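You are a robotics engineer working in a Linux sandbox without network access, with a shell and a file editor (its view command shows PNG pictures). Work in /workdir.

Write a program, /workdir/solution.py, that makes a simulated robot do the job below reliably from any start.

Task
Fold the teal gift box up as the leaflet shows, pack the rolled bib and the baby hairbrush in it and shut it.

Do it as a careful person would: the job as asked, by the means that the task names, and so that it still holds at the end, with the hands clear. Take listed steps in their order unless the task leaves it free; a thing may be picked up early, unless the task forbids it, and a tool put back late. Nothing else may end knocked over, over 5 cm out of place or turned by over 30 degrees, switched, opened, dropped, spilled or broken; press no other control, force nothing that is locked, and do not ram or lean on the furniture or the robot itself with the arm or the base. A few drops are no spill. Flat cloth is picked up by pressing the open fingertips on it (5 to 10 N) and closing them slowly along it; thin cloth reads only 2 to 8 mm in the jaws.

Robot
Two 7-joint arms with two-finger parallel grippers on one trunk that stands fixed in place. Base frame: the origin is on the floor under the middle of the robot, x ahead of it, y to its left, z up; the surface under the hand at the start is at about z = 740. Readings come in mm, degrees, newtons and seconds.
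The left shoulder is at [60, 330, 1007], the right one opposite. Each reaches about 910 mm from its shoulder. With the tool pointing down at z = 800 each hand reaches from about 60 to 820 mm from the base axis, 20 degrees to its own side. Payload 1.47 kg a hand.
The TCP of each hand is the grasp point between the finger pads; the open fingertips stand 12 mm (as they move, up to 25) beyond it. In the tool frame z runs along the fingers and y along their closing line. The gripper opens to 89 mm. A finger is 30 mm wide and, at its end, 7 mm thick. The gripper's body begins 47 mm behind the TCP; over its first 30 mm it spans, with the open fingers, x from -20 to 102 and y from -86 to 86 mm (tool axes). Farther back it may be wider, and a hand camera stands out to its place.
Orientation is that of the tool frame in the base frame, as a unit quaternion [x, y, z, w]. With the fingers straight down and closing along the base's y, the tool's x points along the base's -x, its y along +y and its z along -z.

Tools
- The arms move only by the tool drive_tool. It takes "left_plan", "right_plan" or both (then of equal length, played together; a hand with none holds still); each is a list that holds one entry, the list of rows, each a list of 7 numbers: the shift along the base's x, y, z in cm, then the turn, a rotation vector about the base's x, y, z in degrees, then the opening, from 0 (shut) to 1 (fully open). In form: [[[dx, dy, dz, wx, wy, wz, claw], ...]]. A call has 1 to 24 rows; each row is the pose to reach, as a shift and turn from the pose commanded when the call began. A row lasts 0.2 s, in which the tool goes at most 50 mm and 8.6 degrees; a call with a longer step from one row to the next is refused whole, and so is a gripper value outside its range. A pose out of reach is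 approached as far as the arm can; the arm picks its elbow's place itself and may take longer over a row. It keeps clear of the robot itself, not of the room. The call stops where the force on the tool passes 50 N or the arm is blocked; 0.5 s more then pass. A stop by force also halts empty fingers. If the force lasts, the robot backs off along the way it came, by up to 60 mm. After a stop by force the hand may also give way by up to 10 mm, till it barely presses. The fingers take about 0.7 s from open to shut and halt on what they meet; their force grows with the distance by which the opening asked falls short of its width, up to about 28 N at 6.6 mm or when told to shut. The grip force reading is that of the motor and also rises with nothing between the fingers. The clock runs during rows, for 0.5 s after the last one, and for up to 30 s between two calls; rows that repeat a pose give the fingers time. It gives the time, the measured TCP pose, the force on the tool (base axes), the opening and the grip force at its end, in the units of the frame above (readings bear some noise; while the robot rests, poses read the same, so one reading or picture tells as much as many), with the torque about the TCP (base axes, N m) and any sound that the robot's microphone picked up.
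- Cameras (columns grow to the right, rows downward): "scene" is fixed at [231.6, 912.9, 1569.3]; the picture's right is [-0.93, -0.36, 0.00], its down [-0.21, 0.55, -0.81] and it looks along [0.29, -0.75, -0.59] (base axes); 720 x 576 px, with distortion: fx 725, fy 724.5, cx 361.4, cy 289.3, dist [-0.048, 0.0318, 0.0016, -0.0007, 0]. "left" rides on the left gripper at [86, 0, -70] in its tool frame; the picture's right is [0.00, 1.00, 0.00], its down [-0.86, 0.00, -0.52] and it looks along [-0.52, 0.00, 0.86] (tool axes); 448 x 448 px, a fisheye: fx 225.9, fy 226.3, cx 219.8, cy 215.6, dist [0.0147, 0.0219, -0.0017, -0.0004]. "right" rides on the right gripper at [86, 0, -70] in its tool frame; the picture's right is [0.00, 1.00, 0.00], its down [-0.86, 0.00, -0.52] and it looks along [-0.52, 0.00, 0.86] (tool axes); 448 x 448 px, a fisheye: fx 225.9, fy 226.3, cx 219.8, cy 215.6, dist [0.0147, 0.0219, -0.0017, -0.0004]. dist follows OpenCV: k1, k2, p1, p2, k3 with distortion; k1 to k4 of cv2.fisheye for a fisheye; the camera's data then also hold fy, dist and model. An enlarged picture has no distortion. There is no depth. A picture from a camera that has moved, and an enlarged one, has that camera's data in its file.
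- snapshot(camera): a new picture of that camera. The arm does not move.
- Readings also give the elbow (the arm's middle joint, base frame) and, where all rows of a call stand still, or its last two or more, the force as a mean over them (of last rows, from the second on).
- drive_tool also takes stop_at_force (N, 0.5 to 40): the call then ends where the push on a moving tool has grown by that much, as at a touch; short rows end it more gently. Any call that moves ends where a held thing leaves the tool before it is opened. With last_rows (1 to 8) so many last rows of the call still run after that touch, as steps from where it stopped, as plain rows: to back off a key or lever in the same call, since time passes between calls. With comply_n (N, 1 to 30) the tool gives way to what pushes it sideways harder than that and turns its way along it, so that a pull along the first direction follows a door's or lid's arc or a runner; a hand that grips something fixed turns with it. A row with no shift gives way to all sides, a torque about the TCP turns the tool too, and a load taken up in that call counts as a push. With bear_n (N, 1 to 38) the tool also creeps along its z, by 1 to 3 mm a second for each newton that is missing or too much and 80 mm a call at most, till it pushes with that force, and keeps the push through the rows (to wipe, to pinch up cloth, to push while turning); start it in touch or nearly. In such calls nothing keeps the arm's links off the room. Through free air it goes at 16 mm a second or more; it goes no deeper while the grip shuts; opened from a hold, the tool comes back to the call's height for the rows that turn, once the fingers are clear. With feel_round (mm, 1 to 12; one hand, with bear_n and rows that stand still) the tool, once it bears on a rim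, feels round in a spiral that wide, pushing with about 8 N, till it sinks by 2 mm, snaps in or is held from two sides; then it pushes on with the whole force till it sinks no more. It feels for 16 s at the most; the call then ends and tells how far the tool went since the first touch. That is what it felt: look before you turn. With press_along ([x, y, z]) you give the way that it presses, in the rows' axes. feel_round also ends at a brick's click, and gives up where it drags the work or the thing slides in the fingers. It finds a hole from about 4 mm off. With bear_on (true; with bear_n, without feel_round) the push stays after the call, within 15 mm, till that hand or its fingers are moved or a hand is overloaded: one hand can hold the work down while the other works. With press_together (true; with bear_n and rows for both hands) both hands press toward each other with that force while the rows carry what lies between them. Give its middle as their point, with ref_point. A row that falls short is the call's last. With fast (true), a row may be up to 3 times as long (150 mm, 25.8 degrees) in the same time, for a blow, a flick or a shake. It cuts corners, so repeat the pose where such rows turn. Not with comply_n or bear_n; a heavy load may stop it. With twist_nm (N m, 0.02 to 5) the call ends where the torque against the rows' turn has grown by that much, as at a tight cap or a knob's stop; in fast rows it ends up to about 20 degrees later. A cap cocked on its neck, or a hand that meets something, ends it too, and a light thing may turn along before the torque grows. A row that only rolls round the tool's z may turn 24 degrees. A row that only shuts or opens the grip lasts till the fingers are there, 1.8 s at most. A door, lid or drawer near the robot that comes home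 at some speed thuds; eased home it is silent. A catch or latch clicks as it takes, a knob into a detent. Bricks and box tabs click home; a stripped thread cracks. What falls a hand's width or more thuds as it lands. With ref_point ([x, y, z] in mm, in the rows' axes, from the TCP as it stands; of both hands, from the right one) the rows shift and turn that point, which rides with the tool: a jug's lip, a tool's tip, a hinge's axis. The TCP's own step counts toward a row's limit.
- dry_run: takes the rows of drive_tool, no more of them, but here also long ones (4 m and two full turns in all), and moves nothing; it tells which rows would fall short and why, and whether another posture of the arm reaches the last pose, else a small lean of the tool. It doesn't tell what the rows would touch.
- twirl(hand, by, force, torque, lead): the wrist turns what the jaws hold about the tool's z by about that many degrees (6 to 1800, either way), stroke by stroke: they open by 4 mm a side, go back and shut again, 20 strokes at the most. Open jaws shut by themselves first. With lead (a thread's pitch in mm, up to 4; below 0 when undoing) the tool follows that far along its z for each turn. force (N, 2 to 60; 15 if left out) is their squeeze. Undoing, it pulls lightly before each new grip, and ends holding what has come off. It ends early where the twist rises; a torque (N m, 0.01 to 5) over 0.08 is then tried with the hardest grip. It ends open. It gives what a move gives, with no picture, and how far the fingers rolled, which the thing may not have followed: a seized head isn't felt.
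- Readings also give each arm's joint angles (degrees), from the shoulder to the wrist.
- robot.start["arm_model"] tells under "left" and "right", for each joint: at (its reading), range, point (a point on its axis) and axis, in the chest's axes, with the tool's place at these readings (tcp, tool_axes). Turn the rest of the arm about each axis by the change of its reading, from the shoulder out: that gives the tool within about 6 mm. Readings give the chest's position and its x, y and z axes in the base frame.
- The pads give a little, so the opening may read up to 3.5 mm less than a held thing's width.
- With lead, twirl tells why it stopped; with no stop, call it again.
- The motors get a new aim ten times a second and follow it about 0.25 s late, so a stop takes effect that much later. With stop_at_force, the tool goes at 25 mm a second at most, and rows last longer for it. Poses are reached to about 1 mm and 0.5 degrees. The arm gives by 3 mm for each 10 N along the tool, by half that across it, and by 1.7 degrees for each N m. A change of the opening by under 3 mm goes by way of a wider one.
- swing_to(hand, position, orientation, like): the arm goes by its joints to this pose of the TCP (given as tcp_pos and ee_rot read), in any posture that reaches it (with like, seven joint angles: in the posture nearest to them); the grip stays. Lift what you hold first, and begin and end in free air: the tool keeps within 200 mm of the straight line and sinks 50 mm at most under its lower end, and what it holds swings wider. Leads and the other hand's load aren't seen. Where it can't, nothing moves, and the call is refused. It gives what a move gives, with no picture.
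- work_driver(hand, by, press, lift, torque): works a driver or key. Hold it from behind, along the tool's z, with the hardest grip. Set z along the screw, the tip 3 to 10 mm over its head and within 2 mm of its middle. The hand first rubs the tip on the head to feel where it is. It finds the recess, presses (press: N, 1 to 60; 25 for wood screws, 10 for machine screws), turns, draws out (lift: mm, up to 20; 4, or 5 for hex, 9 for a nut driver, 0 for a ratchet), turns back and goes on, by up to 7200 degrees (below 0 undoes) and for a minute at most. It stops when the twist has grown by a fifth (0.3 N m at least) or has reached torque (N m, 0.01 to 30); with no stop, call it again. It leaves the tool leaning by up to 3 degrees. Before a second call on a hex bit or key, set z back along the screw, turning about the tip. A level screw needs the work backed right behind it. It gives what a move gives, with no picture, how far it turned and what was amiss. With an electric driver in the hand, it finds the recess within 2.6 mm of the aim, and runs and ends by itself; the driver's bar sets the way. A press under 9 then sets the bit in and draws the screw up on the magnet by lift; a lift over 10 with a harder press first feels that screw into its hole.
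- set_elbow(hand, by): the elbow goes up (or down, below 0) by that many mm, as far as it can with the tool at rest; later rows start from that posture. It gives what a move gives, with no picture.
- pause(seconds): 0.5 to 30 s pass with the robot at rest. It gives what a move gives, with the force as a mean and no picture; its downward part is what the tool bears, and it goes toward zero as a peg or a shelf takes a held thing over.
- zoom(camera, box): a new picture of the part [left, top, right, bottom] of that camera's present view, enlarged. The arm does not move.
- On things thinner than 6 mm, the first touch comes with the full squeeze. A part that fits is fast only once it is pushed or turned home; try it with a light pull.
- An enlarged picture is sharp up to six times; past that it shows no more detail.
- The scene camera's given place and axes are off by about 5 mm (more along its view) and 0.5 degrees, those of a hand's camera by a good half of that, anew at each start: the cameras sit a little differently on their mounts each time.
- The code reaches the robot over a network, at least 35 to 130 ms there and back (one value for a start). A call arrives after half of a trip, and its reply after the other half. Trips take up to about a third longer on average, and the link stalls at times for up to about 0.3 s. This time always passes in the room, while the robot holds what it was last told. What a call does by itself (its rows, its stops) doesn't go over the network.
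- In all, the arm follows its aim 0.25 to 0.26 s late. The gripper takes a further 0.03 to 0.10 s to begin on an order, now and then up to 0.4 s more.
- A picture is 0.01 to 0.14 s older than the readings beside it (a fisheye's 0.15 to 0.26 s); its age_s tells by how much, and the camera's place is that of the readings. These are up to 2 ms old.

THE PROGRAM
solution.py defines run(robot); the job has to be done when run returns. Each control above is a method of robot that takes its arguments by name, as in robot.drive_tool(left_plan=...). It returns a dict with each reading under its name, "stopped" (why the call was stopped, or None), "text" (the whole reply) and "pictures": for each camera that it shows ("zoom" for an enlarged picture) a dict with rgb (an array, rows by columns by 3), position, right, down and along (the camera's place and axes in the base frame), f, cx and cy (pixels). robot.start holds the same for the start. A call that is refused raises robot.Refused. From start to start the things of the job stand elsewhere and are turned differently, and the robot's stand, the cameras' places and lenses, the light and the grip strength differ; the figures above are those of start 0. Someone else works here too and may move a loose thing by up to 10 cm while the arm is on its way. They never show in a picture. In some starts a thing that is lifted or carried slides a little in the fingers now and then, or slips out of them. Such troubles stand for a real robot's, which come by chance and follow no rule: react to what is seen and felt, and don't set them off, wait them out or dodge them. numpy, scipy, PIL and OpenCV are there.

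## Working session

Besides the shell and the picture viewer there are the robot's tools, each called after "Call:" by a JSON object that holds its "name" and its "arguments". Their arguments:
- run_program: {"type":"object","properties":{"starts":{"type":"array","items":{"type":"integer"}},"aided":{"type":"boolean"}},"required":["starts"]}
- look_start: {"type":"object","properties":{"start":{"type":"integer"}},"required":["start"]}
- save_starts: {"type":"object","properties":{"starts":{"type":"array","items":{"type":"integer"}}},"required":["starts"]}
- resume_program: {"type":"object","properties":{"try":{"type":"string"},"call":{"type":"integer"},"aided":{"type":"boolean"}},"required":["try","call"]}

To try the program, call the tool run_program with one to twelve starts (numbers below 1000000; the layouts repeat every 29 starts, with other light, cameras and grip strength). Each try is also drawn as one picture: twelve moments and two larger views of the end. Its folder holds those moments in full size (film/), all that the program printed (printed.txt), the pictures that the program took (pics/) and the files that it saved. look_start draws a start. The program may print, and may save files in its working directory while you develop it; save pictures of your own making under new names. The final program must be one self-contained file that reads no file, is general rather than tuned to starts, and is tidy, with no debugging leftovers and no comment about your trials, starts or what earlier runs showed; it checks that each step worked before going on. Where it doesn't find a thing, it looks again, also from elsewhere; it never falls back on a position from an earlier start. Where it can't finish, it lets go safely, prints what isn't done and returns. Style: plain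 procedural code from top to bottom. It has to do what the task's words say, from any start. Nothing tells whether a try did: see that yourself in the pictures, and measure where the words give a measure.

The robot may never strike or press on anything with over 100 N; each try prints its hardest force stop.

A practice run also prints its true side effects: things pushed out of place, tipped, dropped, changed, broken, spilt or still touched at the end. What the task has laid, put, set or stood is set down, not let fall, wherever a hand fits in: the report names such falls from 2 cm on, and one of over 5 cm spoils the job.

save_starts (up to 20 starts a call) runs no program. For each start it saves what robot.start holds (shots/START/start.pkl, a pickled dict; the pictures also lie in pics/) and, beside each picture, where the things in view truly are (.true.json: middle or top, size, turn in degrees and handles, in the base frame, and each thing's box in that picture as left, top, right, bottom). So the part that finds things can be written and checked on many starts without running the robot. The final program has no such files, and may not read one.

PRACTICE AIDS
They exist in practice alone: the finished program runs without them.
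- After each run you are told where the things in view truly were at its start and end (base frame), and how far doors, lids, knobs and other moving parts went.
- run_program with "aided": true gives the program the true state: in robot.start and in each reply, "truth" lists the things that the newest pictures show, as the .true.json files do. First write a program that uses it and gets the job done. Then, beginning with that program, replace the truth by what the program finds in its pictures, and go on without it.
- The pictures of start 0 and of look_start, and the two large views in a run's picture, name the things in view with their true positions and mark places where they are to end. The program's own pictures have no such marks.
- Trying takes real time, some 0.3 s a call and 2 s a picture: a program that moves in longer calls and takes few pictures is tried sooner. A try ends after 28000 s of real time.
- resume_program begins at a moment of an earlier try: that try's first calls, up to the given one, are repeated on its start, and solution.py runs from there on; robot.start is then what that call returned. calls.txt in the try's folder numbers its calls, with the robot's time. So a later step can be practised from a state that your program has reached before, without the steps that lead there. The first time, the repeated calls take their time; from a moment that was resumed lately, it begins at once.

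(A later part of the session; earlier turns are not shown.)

```bash
cd /workdir; cat runs/052_start0/log.txt | cut -c1-190 | head -130
```

```text
== 4 turn the far front ear in t117.8 |box -0 -1 1 y0.1 t0 ns=84 nfe=-7 nbe=-7 fs=83
  see(fold_ear) t132 [ 562.  -128.6   -0.2] n490 mis 12/3130 err -0.0 0.4 y-0.2 ffe=79/81 fs=79/78 ns=84/84
== 5 turn the near front ear in t131.5 |box 0 -0 1 y0.2 t0 ns=84 nfe=-7 nbe=-7 fs=78 ffe=81
  see(fold_ear) t144 [ 562.5 -128.8   -0. ] n476 mis 2/3049 err 0.5 0.2 y-0.0 fs=79/78 nfe=80/81 ns=81/81
== 6 turn the far back ear in t143.9 |box -1 -0 1 y0.0 t0 ns=81 nfe=81 nbe=-7 fs=78 ffe=81
  see(pin) t150 [ 556.7 -125.    -0.3] n420 mis 3/4795 err 0.7 0.0 y-0.3 fs=78/78 ns=79/81
  see(pin) t154 [ 556.7 -125.4   -0.3] n400 mis 11/4382 err 0.7 -0.4 y-0.3 fs=78/78 ns=79/81
  see(fold_ear) t168 [ 556.2 -125.9   -0.4] n384 mis 4/4280 err 0.2 -0.9 y-0.4 fbe=81/81 fs=79/79 ns=78/81
== 7 turn the near back ear in t168.1 |box -0 1 1 y0.4 t0 ns=81 nfe=81 nbe=-7 fs=79 ffe=81 fbe=81
  see(fold_ear) t181 [ 556.  -125.8   -0.3] n400 mis 8/4141 err 0.0 -0.8 y-0.3 fs=79/79 nbe=80/81 ns=83/81
== 8 crease the top of the front wall t181.3 |box -0 1 1 y0.3 t0 ns=81 nfe=81 nbe=81 fs=79 ffe=81 fbe=80
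  see(pin) t187 [ 556.5 -125.1   -0.3] n502 mis 4/3982 err 0.5 -0.1 y-0.3 fs=80/79 ns=84/81
  see(pin) t191 [ 556.3 -125.1   -0.3] n488 mis 6/3467 err 0.3 -0.1 y-0.3 fs=79/79 ns=85/81
   ! stopped in row 13 (left hand): the arm was blocked; the commanded pose is now the measured one
  see(curl_inner_wall) t226 [ 556.7 -118.9   -0.3] n256 mis 5/2507 err 0.7 -0.9 y-0.3 fs=80/79 ns=86/81 wt=80/87
== 9 fold the front wall up and lock it t225.5 |box -1 1 1 y0.3 t0 wt=87 iw=6 ns=81 nfe=81 nbe=81 fs=79 ffe=81 fbe=80
   ! heard: click, click
  see(lock_front) t278 [ 557.5 -119.1    0. ] n188 mis 2/1894 err 1.5 -0.1 y0.0 fs=91/89 fw=91/90 ns=89/89
== 10 fold the lid's flap t278.4 |box -1 0 1 y-0.0 t0 fw=90 wt=83 iw=96 ns=89 nfe=90 nbe=81 fs=89 ffe=90 fbe=80
  see(pin) t286 [ 556.4 -118.7   -0.1] n452 mis 0/2578 err 0.4 0.3 y-0.1 fs=90/89 fw=91/90 ns=89/89
  see(pin) t290 [ 556.2 -118.2   -0.2] n468 mis 3/2008 err 0.2 -0.2 y-0.2 fs=89/89 fw=91/90 ns=89/89
  see(fold_panel) t315 [ 556.7 -117.7   -0.1] n304 mis 2/1639 err 0.7 1.3 y-0.1 fs=89/89 f=55/58 fw=91/90 ns=89/89
== 11 fold the lid's far wing t314.9 |box -1 -1 2 y0.1 t0 fw=90 wt=84 iw=96 f=58 ns=89 nfe=90 nbe=81 fs=89 ffe=90 fbe=80
   ! stopped in row 5 (right hand): the arm was blocked; the commanded pose is now the measured one
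  see(fold_panel) t344 [ 556.1 -116.7    0.1] n238 mis 4/1503 err 0.1 2.3 y0.1 fs=90/89 fw=93/94 f=54/58 fw=90/90 ns=89/89
== 12 fold the lid's near wing t343.8 |box -0 -2 2 y-0.1 t0 fw=90 wt=84 iw=96 f=58 ns=89 nfe=90 nbe=81 fs=89 ffe=90 fbe=80 fw=94
   ! stopped in row 5 (right hand): the arm was blocked; the commanded pose is now the measured one
  see(fold_panel) t371 [ 555.5 -116.3   -0.9] n214 mis 10/1400 err -1.5 1.7 y-0.9 fs=88/89 fw=94/94 f=53/58 fw=90/90 ns=90/89 nw=90/91
== 13 pack the bib t371.1 |box 1 -2 2 y0.9 t0 fw=90 wt=84 iw=96 f=58 ns=89 nfe=90 nbe=81 nw=91 fs=89 ffe=90 fbe=80 fw=94
  see(pack) t375 [ 552.2 -119.9    0. ] n460 mis 0/2900 0/1983 err 0.2 1.1 y0.0 fs=89/89 fw=94/93 f=60/58 fw=90/90 ns=90/89 nw=91/91
  find bib [714.1 276.8  31.7] 1.00 err [-2.9 -3.2] 3
  find bib [713.9 278.6  27.3] 1.00 err [-3.1 -1.4] -2
  find bib [713.4 276.7  31.6] 1.00 err [-3.6 -3.3] 3
# Could not pack the bib: a hand was stopped in row 3 (left hand): the held thing left the tool; the commanded pose is now the measured one
  see(pack) t394 [ 550.6 -120.6   -0.2] n500 mis 0/2948 0/1965 err -1.4 0.4 y-0.2 fs=88/89 fw=93/93 f=60/58 fw=91/90 ns=90/89 nw=91/91
  find bib [711.6 272.8 212.8] 1.00 err [-1.4 -3.2] 3
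  find bib [711.7 272.6  31.9] 1.00 err [-1.3 -3.4] 2
  find bib [709.4 272.9  33.2] 1.00 err [-3.6 -3.1] 3
# Could not pack the bib: a hand was stopped in row 3 (left hand): the held thing left the tool; the commanded pose is now the measured one
  see(pack) t414 [ 551.8 -119.6   -0. ] n524 mis 0/2994 0/1940 err -0.2 1.4 y-0.0 fs=89/89 fw=94/93 f=59/58 fw=90/90 ns=89/89 nw=91/91
  find bib [710.6 270.9  36.6] 1.00 err [-3.4 -2.1] 3
  find bib [710.7 271.8  32. ] 1.00 err [-3.3 -1.2] -2
  find bib [709.6 269.8  36.2] 1.00 err [-4.4 -3.2] 2
  find bib [553.4 -89.8  -2. ] 1.00 err [-4.6  2.2] 0
== 14 pack the hairbrush t437.5 |box 0 -1 1 y0.0 t0 fw=90 wt=84 iw=96 f=58 ns=89 nfe=90 nbe=81 nw=91 fs=89 ffe=90 fbe=80 fw=93
  see(pack) t441 [ 552.  -120.3   -0.1] n484 mis 2/2809 24/1682 err 0.0 0.7 y-0.1 fs=89/89 fw=94/93 f=59/58 fw=88/90 ns=90/89 nw=91/91
  find brush [ 631.2 -411.9  201.8] 0.85 err [2.2 0.1] -2
  find brush [ 632.2 -410.7  202.2] 0.85 err [3.2 1.3] -2
  find brush [ 633.4 -410.1  202.9] 0.83 err [4.4 1.9] -1
  find brush [ 542.7 -145.2  180.3] 0.82 err [-3.3  1.8] -1
== 15 raise the back wall t465.5 |box -0 -1 1 y0.1 t0 fw=90 wt=84 iw=96 f=58 ns=89 nfe=90 nbe=81 nw=91 fs=89 ffe=90 fbe=80 fw=93
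   ! left  hed as far as the arm can: row 10 (row 10: the arm would meet the other arm; short by 33.0 mm and 0.0 degrees)
# Could not raise the back wall: an arm could not reach
   ! left  ached as far as the arm can: row 1 (row 1: the arm would meet the other arm; short by 30.0 mm and 2.0 degrees)
# Could not raise the back wall: an arm could not reach
   ! left  ached as far as the arm can: row 1 (row 1: the arm would meet the other arm; short by 16.0 mm and 0.0 degrees)
# While backing off: an arm could not reach
   ! left  ached as far as the arm can: row 1 (row 1: the arm would meet the other arm; short by 35.0 mm and 2.0 degrees)
# Could not raise the back wall: an arm could not reach
   ! left  ached as far as the arm can: row 1 (row 1: the arm would meet the other arm; short by 13.0 mm and 0.0 degrees)
# While backing off: an arm could not reach
   ! left  oached as far as the arm can: row 1 (row 1: the arm would meet the other arm; short by 4.0 mm and 0.0 degrees)
   ! left  ached as far as the arm can: row 1 (row 1: the arm would meet the other arm; short by 41.0 mm and 1.0 degrees)
# Could not raise the back wall: an arm could not reach
   ! left  oached as far as the arm can: row 1 (row 1: the arm would meet the other arm; short by 7.0 mm and 0.0 degrees)
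# While backing off: an arm could not reach
== end |box -0 -1 1 y0.1 t0 fw=90 wt=84 iw=96 f=58 ns=89 nfe=90 nbe=81 nw=91 fs=89 ffe=90 fbe=80 fw=93
```

```bash
cd /workdir; grep -A12 -m1 'was blocked' runs/052_start0/verbose.txt | cut -c1-260 | head -24; sed -n '/== 13/,/== 14/p' runs/052_start0/verbose.txt | grep -v 'travel\|hover_over\|overview\|see(' | sed 's/|box.*//' | cut -c1-150; sed -n '/== 15/,/# Could/p' runs/052_start0/verbose.txt | sed 's/|box.*//' | cut -c1-150
```

```text
   ! stopped in row 13 (left hand): the arm was blocked; the commanded pose is now the measured one
time_s: 208.1
left_tcp_pos: [556.7, -78.7, 771.6]
left_ee_rot: [0.693, 0.686, -0.147, 0.165]
left_force: [-0.4, 2.0, 4.1]
left_ft_torque: [0.06, -0.01, -0.02]
left_grip_width: 0.0
left_grip_force: 19.3
left_joint angles: [31.6, 39.9, 5.0, 99.5, 35.8, 29.2, 94.6]
left_elbow: [251.4, 205.2, 1198.9]
right_tcp_pos: [555.9, -310.3, 802.0]
right_ee_rot: [-0.702, 0.712, -0.001, -0.001]
right_force: [0.0, -1.4, 0.1]
== 13 pack the bib t371.1 
unpin:930 t373|F -11.8 193.5 69.7 F 0 1 1|L -4.9 273.1 219.3 F -0 -0 -0 
  find bib [714.1 276.8  31.7] 1.00 err [-2.9 -3.2] 3
  find bib [713.9 278.6  27.3] 1.00 err [-3.1 -1.4] -2
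pick:747 t383|F -52.6 -180.2 240.8 F 0 -1 0|L 161.5 398.3 77.2 F 1 1 0 w71.4 
  find bib [713.4 276.7  31.6] 1.00 err [-3.6 -3.3] 3
pick:756 t386|F -52.5 -180.2 240.8 F 1 0 -0|L 161.1 396.2 6.7 F 1 -0 0 w71.4 
pick:759 t388|F -52.6 -180.2 240.8 F -0 0 0|L 160.8 396.0 2.0 F -0 -0 -0 w47.8 
   ! stopped in row 3 (left hand): the held thing left the tool; the commanded pose is now the measured one
carry:790 t390|F -52.6 -180.2 240.8 F -0 1 -0|L 160.4 395.6 68.9 F 0 0 -1 
# Could not pack the bib: a hand was stopped in row 3 (left hand): the held thing left the tool; the commanded pose is now the measured one
back_off:1291 t392|F -52.6 -180.2 240.8 F -1 0 0|L 161.1 394.7 166.8 F 0 -0 1 
  find bib [711.6 272.8 212.8] 1.00 err [-1.4 -3.2] 3
  find bib [711.7 272.6  31.9] 1.00 err [-1.3 -3.4] 2
pick:747 t403|F -49.3 -179.4 240.8 F -0 1 1|L 158.7 394.8 76.1 F 0 0 1 w71.3 
  find bib [709.4 272.9  33.2] 1.00 err [-3.6 -3.1] 3
pick:756 t406|F -49.3 -179.4 240.8 F -1 0 0|L 157.2 394.9 7.0 F 0 1 0 w71.3 
pick:759 t408|F -49.3 -179.4 240.8 F -1 -1 -0|L 157.0 394.9 2.0 F -1 -0 0 w48.2 
   ! stopped in row 3 (left hand): the held thing left the tool; the commanded pose is now the measured one
carry:790 t410|F -49.3 -179.4 240.8 F -0 -0 0|L 156.6 394.4 68.1 F -1 -1 -0 
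# Could not pack the bib: a hand was stopped in row 3 (left hand): the held thing left the tool; the commanded pose is now the measured one
back_off:1291 t412|F -49.3 -179.4 240.8 F 1 -0 0|L 155.6 393.7 165.8 F -0 -1 -0 
  find bib [710.6 270.9  36.6] 1.00 err [-3.4 -2.1] 3
  find bib [710.7 271.8  32. ] 1.00 err [-3.3 -1.2] -2
pick:747 t422|F -51.1 -180.6 240.2 F -0 0 1|L 159.9 392.2 77.0 F 1 -1 0 w71.0 
  find bib [709.6 269.8  36.2] 1.00 err [-4.4 -3.2] 2
pick:756 t425|F -51.1 -180.6 240.1 F -0 -0 -1|L 157.9 389.7 5.5 F 0 0 0 w71.0 
pick:759 t427|F -51.1 -180.6 240.1 F -0 0 0|L 157.6 389.8 1.1 F 1 -0 0 w48.1 
carry:790 t428|F -51.1 -180.6 240.1 F -0 -1 -0|L 157.8 389.6 68.8 F -0 -0 0 w48.1 
set_down:770 t431|F -51.1 -180.6 240.2 F 1 -0 -1|L -0.4 28.0 69.9 F -0 0 -0 w48.1 
set_down:771 t435|F -51.1 -180.6 240.1 F -0 -0 -0|L 0.6 27.7 3.6 F 1 -1 1 w48.1 
set_down:775 t436|F -51.1 -180.6 240.1 F -0 0 0|L 0.5 27.7 6.4 F -0 -1 0 w63.2 
set_down:776 t438|F -51.1 -180.6 240.1 F -1 -0 1|L 0.5 28.9 117.2 F 1 0 0 w63.2 
  find bib [553.4 -89.8  -2. ] 1.00 err [-4.6  2.2] 0
== 14 pack the hairbrush t437.5 
== 15 raise the back wall t465.5 
   ! left  hed as far as the arm can: row 10 (row 10: the arm would meet the other arm; short by 33.0 mm and 0.0 degrees)
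pin:939 t468|F 11.4 -26.2 112.9 F -0 -1 0 w31.5|L -3.6 46.8 223.5 F 0 -0 0 
# Could not raise the back wall: an arm could not reach
```

```bash
cd /workdir && wc -l src/*.py && cat src/p1.py
```

```text
    1 src/e.py
   78 src/hook.py
  249 src/p1.py
  385 src/p2.py
  313 src/p3.py
  389 src/p4.py
 1415 total
"""Fold the teal gift box, pack the rolled bib and the baby hairbrush in it and shut it.

Lengths are in mm, angles in degrees, forces in N. Most places are given in the box's
frame: its origin is on the table under the middle of the base, x points away from the
robot and y toward the lid. S.F is the hand at the front wall's end of the blank and S.L
the hand at the lid's end. One hand pins the card to the table while the other folds.
"""
import re
from collections import namedtuple
from types import SimpleNamespace

import cv2
import numpy as np
from scipy.optimize import least_squares
from scipy.spatial.transform import Rotation

HANDS = ("left", "right")
SIDEWAYS = {"left": 1, "right": -1}
X, Y, Z = np.eye(3)
FULL_OPENING = 88.6
REACH = 712          # from the shoulder to the spot under the wrist
WRIST = 271          # from the fingertips to the wrist
HOVER = 110          # the hand's height for a look at a thing
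CARRY = 68           # a carried thing's height, just over the box's walls
SURE = .72           # the agreement with a picture from which a thing counts as found
GRIPS = {"bib": (0, 47), "brush": (-12, 16)}   # where along its length a thing is held, its width there
JOINT_GIVE = np.array([.83, .83, .87, 1.25, 1.2, 1.2, 1.2]) * 1e-6   # rad per N mm

Pose = namedtuple("Pose", "at turn opening")
S = SimpleNamespace()    # what the program knows at the moment


class Hitch(Exception):
    """A move or a step did not go as planned."""


def sin(a):
    return np.sin(np.radians(a))


def cos(a):
    return np.cos(np.radians(a))


def tan(a):
    return np.tan(np.radians(a))


def vec(*a):
    return np.array(a, float)


def unit(v):
    return v / np.linalg.norm(v, axis=-1, keepdims=True)


# ---------------------------------------------------------------- frames and poses

def box_axes(place):
    """The box frame's axes as columns, for a place (x, y, heading)."""
    c, s = cos(place[2]), sin(place[2])
    return np.array([[c, -s * S.side, 0], [s, c * S.side, 0], [0, 0, 1]])


def to_base(p, place=None):
    place = S.place if place is None else place
    return np.asarray(p, float) @ box_axes(place).T + (place[0], place[1], S.table)


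def to_box(p, place=None):
    place = S.place if place is None else place
    return (np.asarray(p, float) - (place[0], place[1], S.table)) @ box_axes(place)


def finger_length(opening):
    """How far the fingertips stand beyond the TCP."""
    return np.sqrt(55 ** 2 - (opening / 2 - 8.6) ** 2) - 30


def base_pose(tip, along, camera, opening=0):
    """Fingertips at tip, pointing along, the camera toward camera; all in the base frame."""
    z = unit(vec(*along))
    x = unit(camera - z * (camera @ z))
    turn = Rotation.from_matrix(np.column_stack([x, np.cross(z, x), z]))
    return Pose(tip - z * finger_length(opening), turn, opening)


def pose(tip, along, camera, opening=0):
    """As base_pose, in the box frame."""
    axes = box_axes(S.place)
    return base_pose(to_base(tip), axes @ along, axes @ camera, opening)


def lifted(target, height):
    return target._replace(at=target.at + Z * height)


def lean(toward, angle):
    """The fingers' direction when the hand leans from upright toward a side."""
    return -Z * cos(angle) - toward * sin(angle)


def finger(p, toward, angle=25):
    """Shut fingers over p, leaning to the camera's side, their lowest corner at p's height."""
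    return pose(vec(*p) + Z * 14 * sin(angle), lean(toward, angle), toward)


def outward(hand):
    """The box frame's direction toward this hand's own side."""
    return Y if hand == S.L else -Y


def other(hand):
    return HANDS[hand == "left"]


def shoulder(hand):
    chest = np.array(S.robot.start["chest axes"]).T
    return S.robot.start["chest position"] + chest @ S.robot.start["arm_model"][hand]["point"][0]


def reach_short(hand, wrists):
    """By how much the spots under the wrist lie out of the arm's reach."""
    return np.linalg.norm((wrists - shoulder(hand))[..., :2], axis=-1) - REACH


def measured(hand):
    return Pose(vec(*S.last[hand + "_tcp_pos"]), Rotation.from_quat(S.last[hand + "_ee_rot"]),
                S.aim[hand].opening)


def width(hand):
    return S.last[hand + "_grip_width"]


def fingertip(hand):
    now = measured(hand)
    return to_box(now.at + now.turn.apply(Z * finger_length(min(width(hand), FULL_OPENING))))


def force(hand):
    return vec(*S.last[hand + "_force"]) @ box_axes(S.place)


def loaded(hand, target, load):
    """The pose to ask for so that the yielding arm stands at target with load on its fingertips."""
    model = S.robot.start["arm_model"][hand]
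    turn, shift, points, axes = np.eye(3), np.zeros(3), [], []
    changes = np.radians(np.subtract(S.last[hand + "_joint angles"], model["at"]))
    for axis, point, change in zip(np.array(model["axis"]), np.array(model["point"]), changes):
        points.append(turn @ point + shift)
        axes.append(turn @ axis)
        step = Rotation.from_rotvec(unit(axis) * change).as_matrix()
        shift = shift + turn @ (point - step @ point)
        turn = turn @ step
    z = turn @ model["tool_axes"][2]
    jacobian = np.cross(axes, turn @ model["tcp"] + shift + 24 * z - points).T
    give = jacobian * JOINT_GIVE @ jacobian.T + .18 * np.eye(3) + .09 * np.outer(z, z)
    return target._replace(at=target.at - give @ box_axes(S.place) @ load)


# ---------------------------------------------------------------- moving

def rows_through(start, targets, step, turn_step):
    rows = []
    for end in targets:
        turn = (end.turn * start.turn.inv()).as_rotvec()
        count = int(max(1, np.ceil(np.linalg.norm(end.at - start.at) / step - 1e-6),
                        np.ceil(np.degrees(np.linalg.norm(turn)) / turn_step - 1e-6)))
        rows += [Pose(start.at + (end.at - start.at) * t, Rotation.from_rotvec(turn * t) * start.turn,
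                      end.opening) for t in np.arange(1, count + 1) / count]
        start = end
    return rows


def drive(rows, options):
    """One call of drive_tool; gives the number of rows done."""
    plans = {}
    for hand, poses in rows.items():
        aim = S.aim[hand]
        plans[hand + "_plan"] = [[[*map(float, (p.at - aim.at) / 10),
                                   *map(float, (p.turn * aim.turn.inv()).as_rotvec(degrees=True)),
                                   float(min(1, p.opening / FULL_OPENING))] for p in poses]]
    S.last = S.robot.drive_tool(**plans, **options)
    S.clicks += S.last["text"].count("click")
    short = re.findall(r"(left|right) hand out of reach.*?row (\d+).*?short by ([\d.]+) mm and ([\d.]+)",
                       S.last["text"])
    ended = re.findall(r"stopped in row (\d+)", S.last["text"]) + [s[1] for s in short]
    done = min([len(p) for p in rows.values()] + [max(1, int(n)) for n in ended])
    for hand, poses in rows.items():
        S.aim[hand] = poses[done - 1]
    for hand, _, shift, turn in short:
        S.aim[hand] = loaded(hand, measured(hand), force(hand))
    if S.last["stopped"]:
        S.aim = {hand: measured(hand) for hand in HANDS}
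    if any(float(shift) > 5 or float(turn) > 3 for _, _, shift, turn in short):
        raise Hitch("an arm could not reach")
    return done


def move(targets, step=45, turn_step=8, hold=0, free=False, **options):
    """Take the hands through their poses together. free: they end in the air, so that the
    measured poses can stand in for the asked ones. Gives True if stop_at_force ended it.
    A stop makes both hands give way; after a harmless one both take up their work again."""
    paths = {hand: [path] if isinstance(path, Pose) else path for hand, path in targets.items()}
    rows = {hand: rows_through(S.aim[hand], paths.get(hand, [S.aim[hand]]), step, turn_step)
            for hand in HANDS}
    driven, stops = list(paths), 0
    while rows["left"]:
        count = max(map(len, rows.values())) + hold
        rows, hold = {hand: r + r[-1:] * (count - len(r)) for hand, r in rows.items()}, 0
        done = drive({hand: rows[hand][:24] for hand in driven}, options)
        stop = S.last["stopped"]
        if stop:
            lost_touch = "left the tool" in stop
            if "stop_at_force" in options and not lost_touch:
                return True
            pin_stalled = S.pin and f"({S.pin.hand} hand): the arm was blocked" in stop
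            if S.held or not (lost_touch or pin_stalled) or stops == 4:
                raise Hitch("a hand was " + stop)
            driven, done, stops = HANDS, done - 1, stops + 1
        rows = {hand: rows_through(S.aim[hand], r[done:], 48, 8.4) for hand, r in rows.items()}
    if free:
        S.aim.update({hand: measured(hand) for hand in paths})
    return False


def swing(hand, target, posture):
    S.last = S.robot.swing_to(hand=hand, position=[float(v) for v in target.at],
                              orientation=[float(v) for v in target.turn.as_quat()],
                              like=[float(v) for v in posture])
    S.aim[hand] = measured(hand)
    if S.last["stopped"]:
        raise Hitch("a swing was stopped: " + S.last["stopped"])


def wait(seconds):
    S.last = S.robot.pause(seconds=seconds)
    S.clicks += S.last["text"].count("click")


def begin(robot):
    S.robot, S.last, S.clicks = robot, robot.start, 0
    S.table, S.side, S.place = 740.0, 1, vec(0, 0, 0)
    S.F, S.L = "right", "left"
    S.pin, S.held, S.folds, S.things = None, None, {}, {}
    S.mounts = {hand: np.zeros(6) for hand in HANDS}
    S.aim = {hand: Pose(None, None, FULL_OPENING) for hand in HANDS}
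    S.aim = {hand: measured(hand) for hand in HANDS}
```

```bash
cd /workdir && cat src/p2.py
```

```text
# ---------------------------------------------------------------- the shapes of the things

END = {-1: "near", 1: "far"}
Panel = namedtuple("Panel", "parent hinge outward outline")


def blank_panels():
    """The flat blank: each panel's parent, a point of its hinge, its direction and its outline."""
    def whole(*half):
        return list(half) + [(-x, y) for x, y in half[::-1]]

    panels = {
        "base": Panel(None, (0, 0), Y, whole((96.5, -76.5), (96.5, 76.5))),
        "front wall": Panel("base", (0, -76.5), -Y, whole((98, -76.5), (98, -129.5))),
        "wall top": Panel("front wall", (0, -129.5), -Y, whole((96, -129.5), (96, -136.5))),
        "inner wall": Panel("wall top", (0, -136.5), -Y, whole((94, -136.5), (91, -186.5))),
        "back wall": Panel("base", (0, 76.5), Y, whole((97, 76.5), (97, 129.5))),
        "lid": Panel("back wall", (0, 129.5), Y, whole((92, 129.5), (92, 272.5))),
        "flap": Panel("lid", (0, 272.5), Y, whole((87, 272.5), (76, 317.5)))}
    for sx, end in END.items():
        def half(*outline, sy=1):
            return [(sx * x, sy * y) for x, y in outline]

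        ear = (99, 73.4), (147.5, 73.4), (147.5, 112), (138, 133), (99, 133)
        panels[end + " side"] = Panel("base", (sx * 96.5, 0), sx * X,
                                      half((96.5, -73.5), (149.5, -73.5), (149.5, 73.5), (96.5, 73.5)))
        panels[end + " front ear"] = Panel(end + " side", (0, -73.4), -Y, half(*ear, sy=-1))
        panels[end + " back ear"] = Panel(end + " side", (0, 73.4), Y, half(*ear))
        panels[end + " tab"] = Panel("inner wall", (0, -186.5), -Y,
                                     half((36, -180), (70, -180), (70, -189.5), (36, -189.5)))
        panels[end + " wing"] = Panel("lid", (sx * 92, 0), sx * X, half(
            (92, 135), (108, 141), (120, 154), (131, 171), (137, 187), (137, 249), (92, 265)))
    return panels


PANELS = blank_panels()

# Areas on the table as oblongs: (half length along x, lowest y, highest y).
BLANK_AREA = [(150, -133, 133), (137, 0, 260), (96, -190, 318)]
WORK_AREA = BLANK_AREA + [(186, -30, 30), (172, 190, 240), (28, -216, 348)]
THING_AREA = [(68, -23, 23)]


def folded(folds):
    """Each panel's mid-plane corners and normal in the box frame, for the hinge angles in folds."""
    motions, faces = {None: (np.eye(3), np.zeros(3))}, {}
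    for name, panel in PANELS.items():
        turn, shift = motions[panel.parent]
        if folds.get(name):
            hinge = vec(*panel.hinge, 1.5)
            fold = Rotation.from_rotvec(np.cross(panel.outward, Z) * np.radians(folds[name])).as_matrix()
            turn, shift = turn @ fold, shift + turn @ (hinge - fold @ hinge)
        motions[name] = turn, shift
        faces[name] = np.array([(*p, 1.5) for p in panel.outline]) @ turn.T + shift, turn[:, 2]
    return faces


def grid(*ranges):
    return np.stack(np.meshgrid(*ranges, indexing="ij"), -1).reshape(-1, len(ranges)).astype(float)


def spread(reach, step):
    return np.arange(-round(reach / step), round(reach / step) + 1) * step


def panel_points(folds):
    """Points spread evenly over all panels."""
    points = []
    for corners, _ in folded(folds).values():
        a, b, c, d = corners[[0, len(corners) // 2 - 1, -2, -1]]
        counts = np.round(np.linalg.norm([b - a, d - a], axis=1) / 22)
        shares = grid(*[(np.arange(n) + .5) / n for n in counts])
        points += [(a + (b - a) * u) * (1 - v) + (d + (c - d) * u) * v for u, v in shares]
    return np.array(points)


def rim(half_length, half_width, z, x=0, squareness=1):
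    """Points round an oval, or with a small squareness a rounded oblong."""
    a = np.arange(5, 360, 10)
    u, v = (np.sign(f(a)) * abs(f(a)) ** squareness for f in (cos, sin))
    return np.column_stack([x + half_length * u, half_width * v, z + 0 * a])


# What the pictures show at points on and round each thing: (points, colour, weight).
# Their x is the long axis; the brush's points toward its head.
LOOKS = {
    "bib": [(grid([-58, -48, -38, -30, 30, 38, 48, 58], [-15, 0, 15], [17]), "yellow", 2),
            (grid(spread(16, 8), [-16, 16], [17]), "wood", .5),
            (rim(76, 33, 12, squareness=.3), "plain", 1.5)],
    "brush": [(grid(np.arange(-64, 1, 4), [-4, 0, 4], [9]), "wood", 2),
              (rim(33, 18, 8, x=33), "wood", 1),
              (grid(np.arange(17, 52, 5), [-7, 0, 7], [24]), "pale", 1),
              (grid(np.arange(-72, -8, 4), [-15, 15], [7]), "plain", 1),
              (np.r_[rim(44, 31, 8, x=33)[np.r_[0:13, 23:36]], grid([-75], spread(8, 2), [7])],
               "plain", 1)]}


# ---------------------------------------------------------------- pictures

def ramp(value, low, high):
    return np.clip((value - low) / (high - low), 0, 1)


def camera(view, mount=None):
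    """The camera's place and its axes as rows, corrected for how it sits on its mount."""
    mount = S.mounts[view.hand] if mount is None else mount
    return (view.eye + mount[:3] @ view.axes,
            Rotation.from_rotvec(mount[3:], degrees=True).as_matrix() @ view.axes)


def bent(angle, k):
    square = angle * angle
    return angle * (1 + square * (k[0] + square * (k[1] + square * (k[2] + square * k[3]))))


def pixel_rays(view, pixels):
    """Unit rays of pixels (column, row), in the camera's axes."""
    flat = (pixels - view.centre) / view.focal
    radius = np.linalg.norm(flat, axis=-1, keepdims=True) + 1e-9
    angle = radius.copy()
    for _ in range(8):
        angle *= radius / bent(angle, view.dist)
    return np.concatenate([flat / radius * np.sin(angle), np.cos(angle)], -1)


def read_at(view, image, points):
    """The image's values where points of the base frame are seen; 0 outside the picture."""
    eye, axes = camera(view)
    p = ((points - eye) @ axes.T).astype(np.float32).reshape(-1, points.shape[-2], 3)
    radius = np.hypot(p[..., 0], p[..., 1]) + 1e-6
    scale = bent(np.minimum(np.arctan2(radius, p[..., 2]), 1.5), view.dist) / radius
    u, v = ((p[..., i] * scale * view.focal[i] + view.centre[i]).astype(np.float32) for i in (0, 1))
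    return cv2.remap(image, u, v, cv2.INTER_LINEAR)


def clear_pixels(view, rays, other_arm):
    """The pixels that neither the lens's rim, the own gripper's body nor the other arm covers."""
    clear = rays[..., 2] > cos(63)
    clear[int(.76 * len(clear)):] = False
    for centre, radius in other_arm:
        toward = view.axes @ (centre - view.eye)
        clear &= rays @ toward < np.sqrt(max(0, toward @ toward - radius ** 2))
    return clear


def arm_balls(hand, readings):
    """Balls that cover an arm from the gripper's body to the elbow."""
    tcp, elbow = vec(*readings[hand + "_tcp_pos"]), vec(*readings[hand + "_elbow"])
    x, _, z = Rotation.from_quat(readings[hand + "_ee_rot"]).as_matrix().T
    wrist = tcp - z * (WRIST - 25)
    return ([(tcp - z * back, 55) for back in range(80, WRIST, 30)] + [(tcp - z * 85 + x * 70, 42)]
            + [(wrist + (elbow - wrist) * t, 62) for t in np.linspace(0, 1, 10)])


def make_view(hand, picture, readings):
    """A picture with its camera and, for each colour, a map: 1 for it, -1 against it, 0 unknown."""
    view = SimpleNamespace(hand=hand, eye=vec(*picture["position"]), dist=picture["dist"],
                           axes=np.array([picture[k] for k in ("right", "down", "along")], float),
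                           focal=vec(picture["f"], picture["fy"]), centre=vec(picture["cx"], picture["cy"]))
    rgb = cv2.GaussianBlur(picture["rgb"].astype(np.float32), (0, 0), .7)
    height = len(rgb)
    grey_body = np.median(rgb[int(.84 * height):int(.95 * height), int(.3 * height):int(.7 * height)], (0, 1))
    r, g, b = (rgb * grey_body.mean() / grey_body).transpose(2, 0, 1)
    rays = pixel_rays(view, np.indices(r.shape)[::-1].transpose(1, 2, 0).astype(float))
    clear = clear_pixels(view, rays, arm_balls(other(hand), readings))
    teal = ramp((g - r) / (g + r + 30), .08, .18) * ramp((g - b) / (g + b + 30), -.14, -.08)
    light, warmth = rgb.mean(2), (r - b) / (r + b + 20)
    lightest = clear & (light >= np.percentile(light[clear], 90))
    light_share = light / np.median(light[lightest])
    warm = ramp(warmth - np.clip(np.median(warmth[lightest]), .02, .08), .05, .1) * ramp(light_share, .15, .25)
    yellow = warm * ramp((g - b) / (abs(r - b) + 10), .58, .68)
    bright = ramp(light_share, .42, .56) * (1 - teal) * (1 - warm)
    maps = {"teal": teal - bright, "yellow": 2 * yellow - warm - bright - teal,
            "wood": warm - 2 * yellow - bright - teal, "pale": bright - warm - teal,
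            "plain": bright + teal - warm, "warm": warm, "clear": 1,
            "beige": ramp((3 * r - 2 * b) / np.median((3 * r - 2 * b)[lightest]), .5, 1),
            "contrast": np.hypot(*np.gradient(np.log(b + 40)))}
    view.maps = {name: (image * clear).astype(np.float32) for name, image in maps.items()}
    view.outline = pixel_rays(view, outline_pixels((g + b) / 2 - r, teal * clear, bright * clear))
    known = np.zeros_like(clear)
    known[::3, ::3] = abs(view.maps["teal"][::3, ::3]) > .8
    view.rays, view.is_teal = rays[known], view.maps["teal"][known] > 0
    return view


def outline_pixels(signal, teal, bright):
    """Where teal meets something light, to a fraction of a pixel."""
    block = np.ones((7, 7), np.uint8)
    high, low = cv2.dilate(signal, block), cv2.erode(signal, block)
    inside = (signal > (high + low) / 2).astype(np.uint8)
    border = inside > cv2.erode(inside, cv2.getStructuringElement(cv2.MORPH_CROSS, (3, 3)))
    for shown in (teal, bright):
        border &= cv2.dilate((shown > .9).astype(np.uint8), block[:5, :5]) > 0
    slope = np.stack(np.gradient(signal)[::-1], -1)[border]
    shift = ((high + low) / 2 - signal)[border, None] * slope / ((slope ** 2).sum(1, keepdims=True) + 1e-6)
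    return (np.argwhere(border)[:, ::-1] + shift)[np.linalg.norm(shift, axis=1) < 1.5]


def look(hand):
    return make_view(hand, S.robot.snapshot(camera=hand)["pictures"][hand], S.last)


def top_view(view, name, xs, ys, z=0):
    """One of the view's maps laid out on the table: a row for each x, a column for each y."""
    return read_at(view, view.maps[name], grid(xs, ys, [S.table + z]).reshape(len(xs), len(ys), 3))


# ---------------------------------------------------------------- finding things

def placed(points, places, side):
    """Points of a thing's own frame in the base frame, a row for each place (x, y, heading)."""
    c, s = cos(places[:, 2:]), sin(places[:, 2:])
    x, y, z = np.transpose(points) * vec(1, side, 1)[:, None]
    return np.stack([places[:, :1] + c * x - s * y, places[:, 1:2] + s * x + c * y, S.table + z + 0 * c], -1)


def agreement(views, looks, places, side=1):
    """For each place, how well the pictures show the thing there, from -1 to 1."""
    total = 0
    for points, colour, weight in looks:
        points = placed(points, places, side)
        total += weight * sum(read_at(view, view.maps[colour], points).mean(1) for view in views)
    return total / len(views) / sum(weight for _, _, weight in looks)


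def best_place(views, looks, places, step, side=1):
    """The best of the places, refined on finer and finer grids, and its agreement."""
    for share in (.5, .25, .12, .06):
        best = places[np.argmax(agreement(views, looks, places, side))]
        places = best + grid(*[spread(2, 1)] * 3) * step * share
    scores = agreement(views, looks, places, side)
    return places[scores >= scores.max() - .003].mean(0), scores.max()


def find_thing(name, views, near=None):
    """The place of the bib or the brush and how well the best view shows it there."""
    candidates = []
    xs, ys = np.arange(250, 1050, 4), np.arange(-700, 700, 4)
    for view in views:
        seeds = cv2.dilate(top_view(view, "warm", xs, ys, 10), np.ones((5, 5)))[::3, ::3] > .7
        seeds = grid(xs[::3], ys[::3])[seeds.ravel()]
        if near is not None:
            seeds = seeds[np.linalg.norm(seeds - near[:2], axis=1) < 170]
        if len(seeds):
            places = np.array([(*seed, heading) for seed in seeds[:1000] for heading in range(0, 360, 12)])
            candidates.append(best_place([view], LOOKS[name], places, vec(12, 12, 12)))
    return max(candidates, key=lambda c: c[1], default=(None, 0))


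def beyond_outline(view, rays, place, faces, mount=None):
    """How far rays of the camera pass outside the box's outline, in pixels."""
    eye, axes = camera(view, mount)
    eye = to_box(eye, place)
    corners = np.array([np.resize(c, (8, 3)) if len(c) == 4 else np.r_[c, c[[0] * (8 - len(c))]]
                        for c, _ in faces.values()]) - eye
    normals = np.array([normal for _, normal in faces.values()])[:, None]
    corners -= 1.5 * normals * np.sign((corners * normals).sum(2, keepdims=True))
    planes = np.cross(corners, np.roll(corners, -1, 1))
    planes = np.where(planes.any(2, keepdims=True), planes, planes[:, :1])
    planes = -unit(planes) * np.sign((planes * corners.mean(1, keepdims=True)).sum(2, keepdims=True))
    middles = unit(corners.mean(1))
    spans = np.arccos((unit(corners) * middles[:, None]).sum(2).min(1, keepdims=True))
    rays = (rays @ axes @ box_axes(place)).T
    past_corners = (np.cos(spans) - middles @ rays) / np.sin(spans)
    return np.maximum((planes @ rays).max(1), past_corners).min(0) * view.focal[0]


def fit_box(views, loose=(), calibrate=False):
    """Refine the box's place, the angles of the loose panels and, on request, the cameras'
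    mounts, so that its outline matches the pictures. Gives the number of pixels that match."""
    first = np.r_[S.place, [S.folds.get(name, 0) for name in loose], [-.5] * len(views)]
    doubt = np.r_[30, 30, 10, [6] * len(loose), [.3] * len(views)]
    if calibrate:
        first, doubt = np.r_[first, np.zeros(12)], np.r_[doubt, [3, 3, 3, .3, .3, .3] * 2]

    def unpack(p):
        mounts = dict(zip(HANDS, p[-12:].reshape(2, 6))) if calibrate else S.mounts
        return p[:3], {**S.folds, **dict(zip(loose, p[3:]))}, mounts

    def misses(p, rays):
        place, folds, mounts = unpack(p)
        faces = folded(folds)
        return [beyond_outline(view, r, place, faces, mounts[view.hand]) - bloom
                for view, r, bloom in zip(views, rays, p[3 + len(loose):])]

    p = first
    for reach in (8, 4, 2, 1.2):
        near = [view.outline[abs(miss) < reach][::2]
                for view, miss in zip(views, misses(p, [view.outline for view in views]))]
        p = least_squares(lambda q: np.r_[np.concatenate(misses(q, near)) / reach, (q - first) / doubt],
                          p, x_scale=doubt, loss="soft_l1", max_nfev=6).x
    S.place, S.folds, S.mounts = unpack(p)
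    return sum(2 * len(rays) for rays in near)


def mismatch(view, folds):
    """Counts of pixels: light ones inside the box's outline, teal ones outside it, and all inside."""
    beyond = beyond_outline(view, view.rays, S.place, folded(folds))
    return ramp(-beyond[~view.is_teal], 1, 3).sum(), ramp(beyond[view.is_teal], 0, 2).sum(), np.sum(beyond < 0)


def box_fits(views):
    return all(light < 10 + .035 * area for light, _, area in (mismatch(view, S.folds) for view in views))


def see_box(views, *moved):
    """Update the box's place and the angles of the moved panels."""
    loose = [name for name, angle in S.folds.items() if angle and "ear" not in name.split()
             and name not in ("wall top", "inner wall")]
    for lost in (False, True):
        if lost:
            nearby = grid(spread(140, 20), spread(140, 20), spread(40, 10))
            S.place = search_box(views, S.place + nearby, vec(20, 20, 10))
        for name in moved:
            S.folds[name] = min(range(0, 111, 5), key=lambda angle: abs(angle - S.folds.get(name, 0)) / 10
                                + sum(sum(mismatch(view, {**S.folds, name: angle})[:2]) for view in views))
        if fit_box(views, sorted({*loose, *moved})) > 120 and box_fits(views):
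            return
    raise Hitch("the box does not look as it should")


def search_box(views, places, step):
    looks = [(panel_points(S.folds), "teal", 1)]
    return best_place(views, looks, places, step, S.side)[0]


def find_blank(views):
    """Find the flat blank anywhere on the table and name the hands after its ends."""
    xs, ys = np.arange(200, 1000, 8), np.arange(-600, 600, 8)
    teal = sum(top_view(view, "teal", xs, ys) for view in views)
    middle = grid(xs, ys)[np.argmax(cv2.blur(np.clip(teal, -1, 1), (25, 25)))]
    places = grid(middle[0] + spread(150, 25), middle[1] + spread(200, 25), np.arange(0, 360, 10))
    S.side, S.folds = 1, {}
    S.place = search_box(views, places, vec(25, 25, 10))
    if cos(S.place[2]) < 0:
        S.side, S.place[2] = -1, S.place[2] - 180
    S.place[2] = (S.place[2] + 180) % 360 - 180
    S.F, S.L = HANDS[::-S.side]


def find_edge(views):
    """The table's near edge as (x at y = 0, slope)."""
    ys = S.place[1] + spread(300, 10)
    lines = grid(np.arange(230, S.place[0]), spread(.1, .005))
    points = np.stack(np.broadcast_arrays(lines[:, :1] + lines[:, 1:] * ys, ys, S.table), -1)
    steps = 0
    for view in views:
        outer, inner = ({name: read_at(view, view.maps[name], points + X * by)
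                         for name in ("beige", "teal", "clear")} for by in (-3, 3))
        seen = np.minimum(outer["clear"], inner["clear"]) * (np.maximum(outer["teal"], inner["teal"]) < .2)
        steps = steps + ((inner["beige"] - outer["beige"]) * (seen > .99)).sum(1)
    return lines[np.argmax(steps)]


def find_clutter(views):
    """Points of the table where two views show something else than the blank and the things."""
    xs, ys = np.arange(230, 1000, 5), np.arange(-650, 650, 5)
    points = grid(xs, ys, [S.table])
    marks = np.array([cv2.dilate(top_view(view, "contrast", xs, ys), np.ones((3, 3))) > .05 for view in views])
    plain = np.array([top_view(view, "plain", xs, ys) > .9 for view in views]) & ~marks
    marked = (marks.sum(0) >= 2) & (marks.sum(0) > plain.sum(0))
    marked |= np.all([np.maximum(top_view(view, "beige", xs, ys), top_view(view, "teal", xs, ys)) < .3
                      for view in views], 0)
    marked = cv2.morphologyEx(marked.astype(np.uint8), cv2.MORPH_OPEN, np.ones((2, 2))) > 0
    marked[1::2] = marked[:, 1::2] = False
    points = points[marked.ravel()]
    keep = (past_edge(points) > 20) & (gap(points, S.place[None], BLANK_AREA)[0] > 20)
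    for place in S.things.values():
        keep &= gap(points, place[None], THING_AREA)[0] > 25
    return points[keep]


def past_edge(points):
    """How far points of the base frame lie beyond the table's near edge."""
    return points[..., 0] - S.edge[0] - S.edge[1] * points[..., 1]


def gap(points, places, area):
    """How far the points lie outside an area of oblongs, a row for each place of that area."""
    c, s = cos(places[:, 2:]), sin(places[:, 2:])
    dx, dy = points[:, 0] - places[:, :1], points[:, 1] - places[:, 1:2]
    x, y = abs(c * dx + s * dy), (c * dy - s * dx) * S.side
    return np.min([np.maximum(x - half, np.maximum(low - y, y - high)) for half, low, high in area], 0)
```

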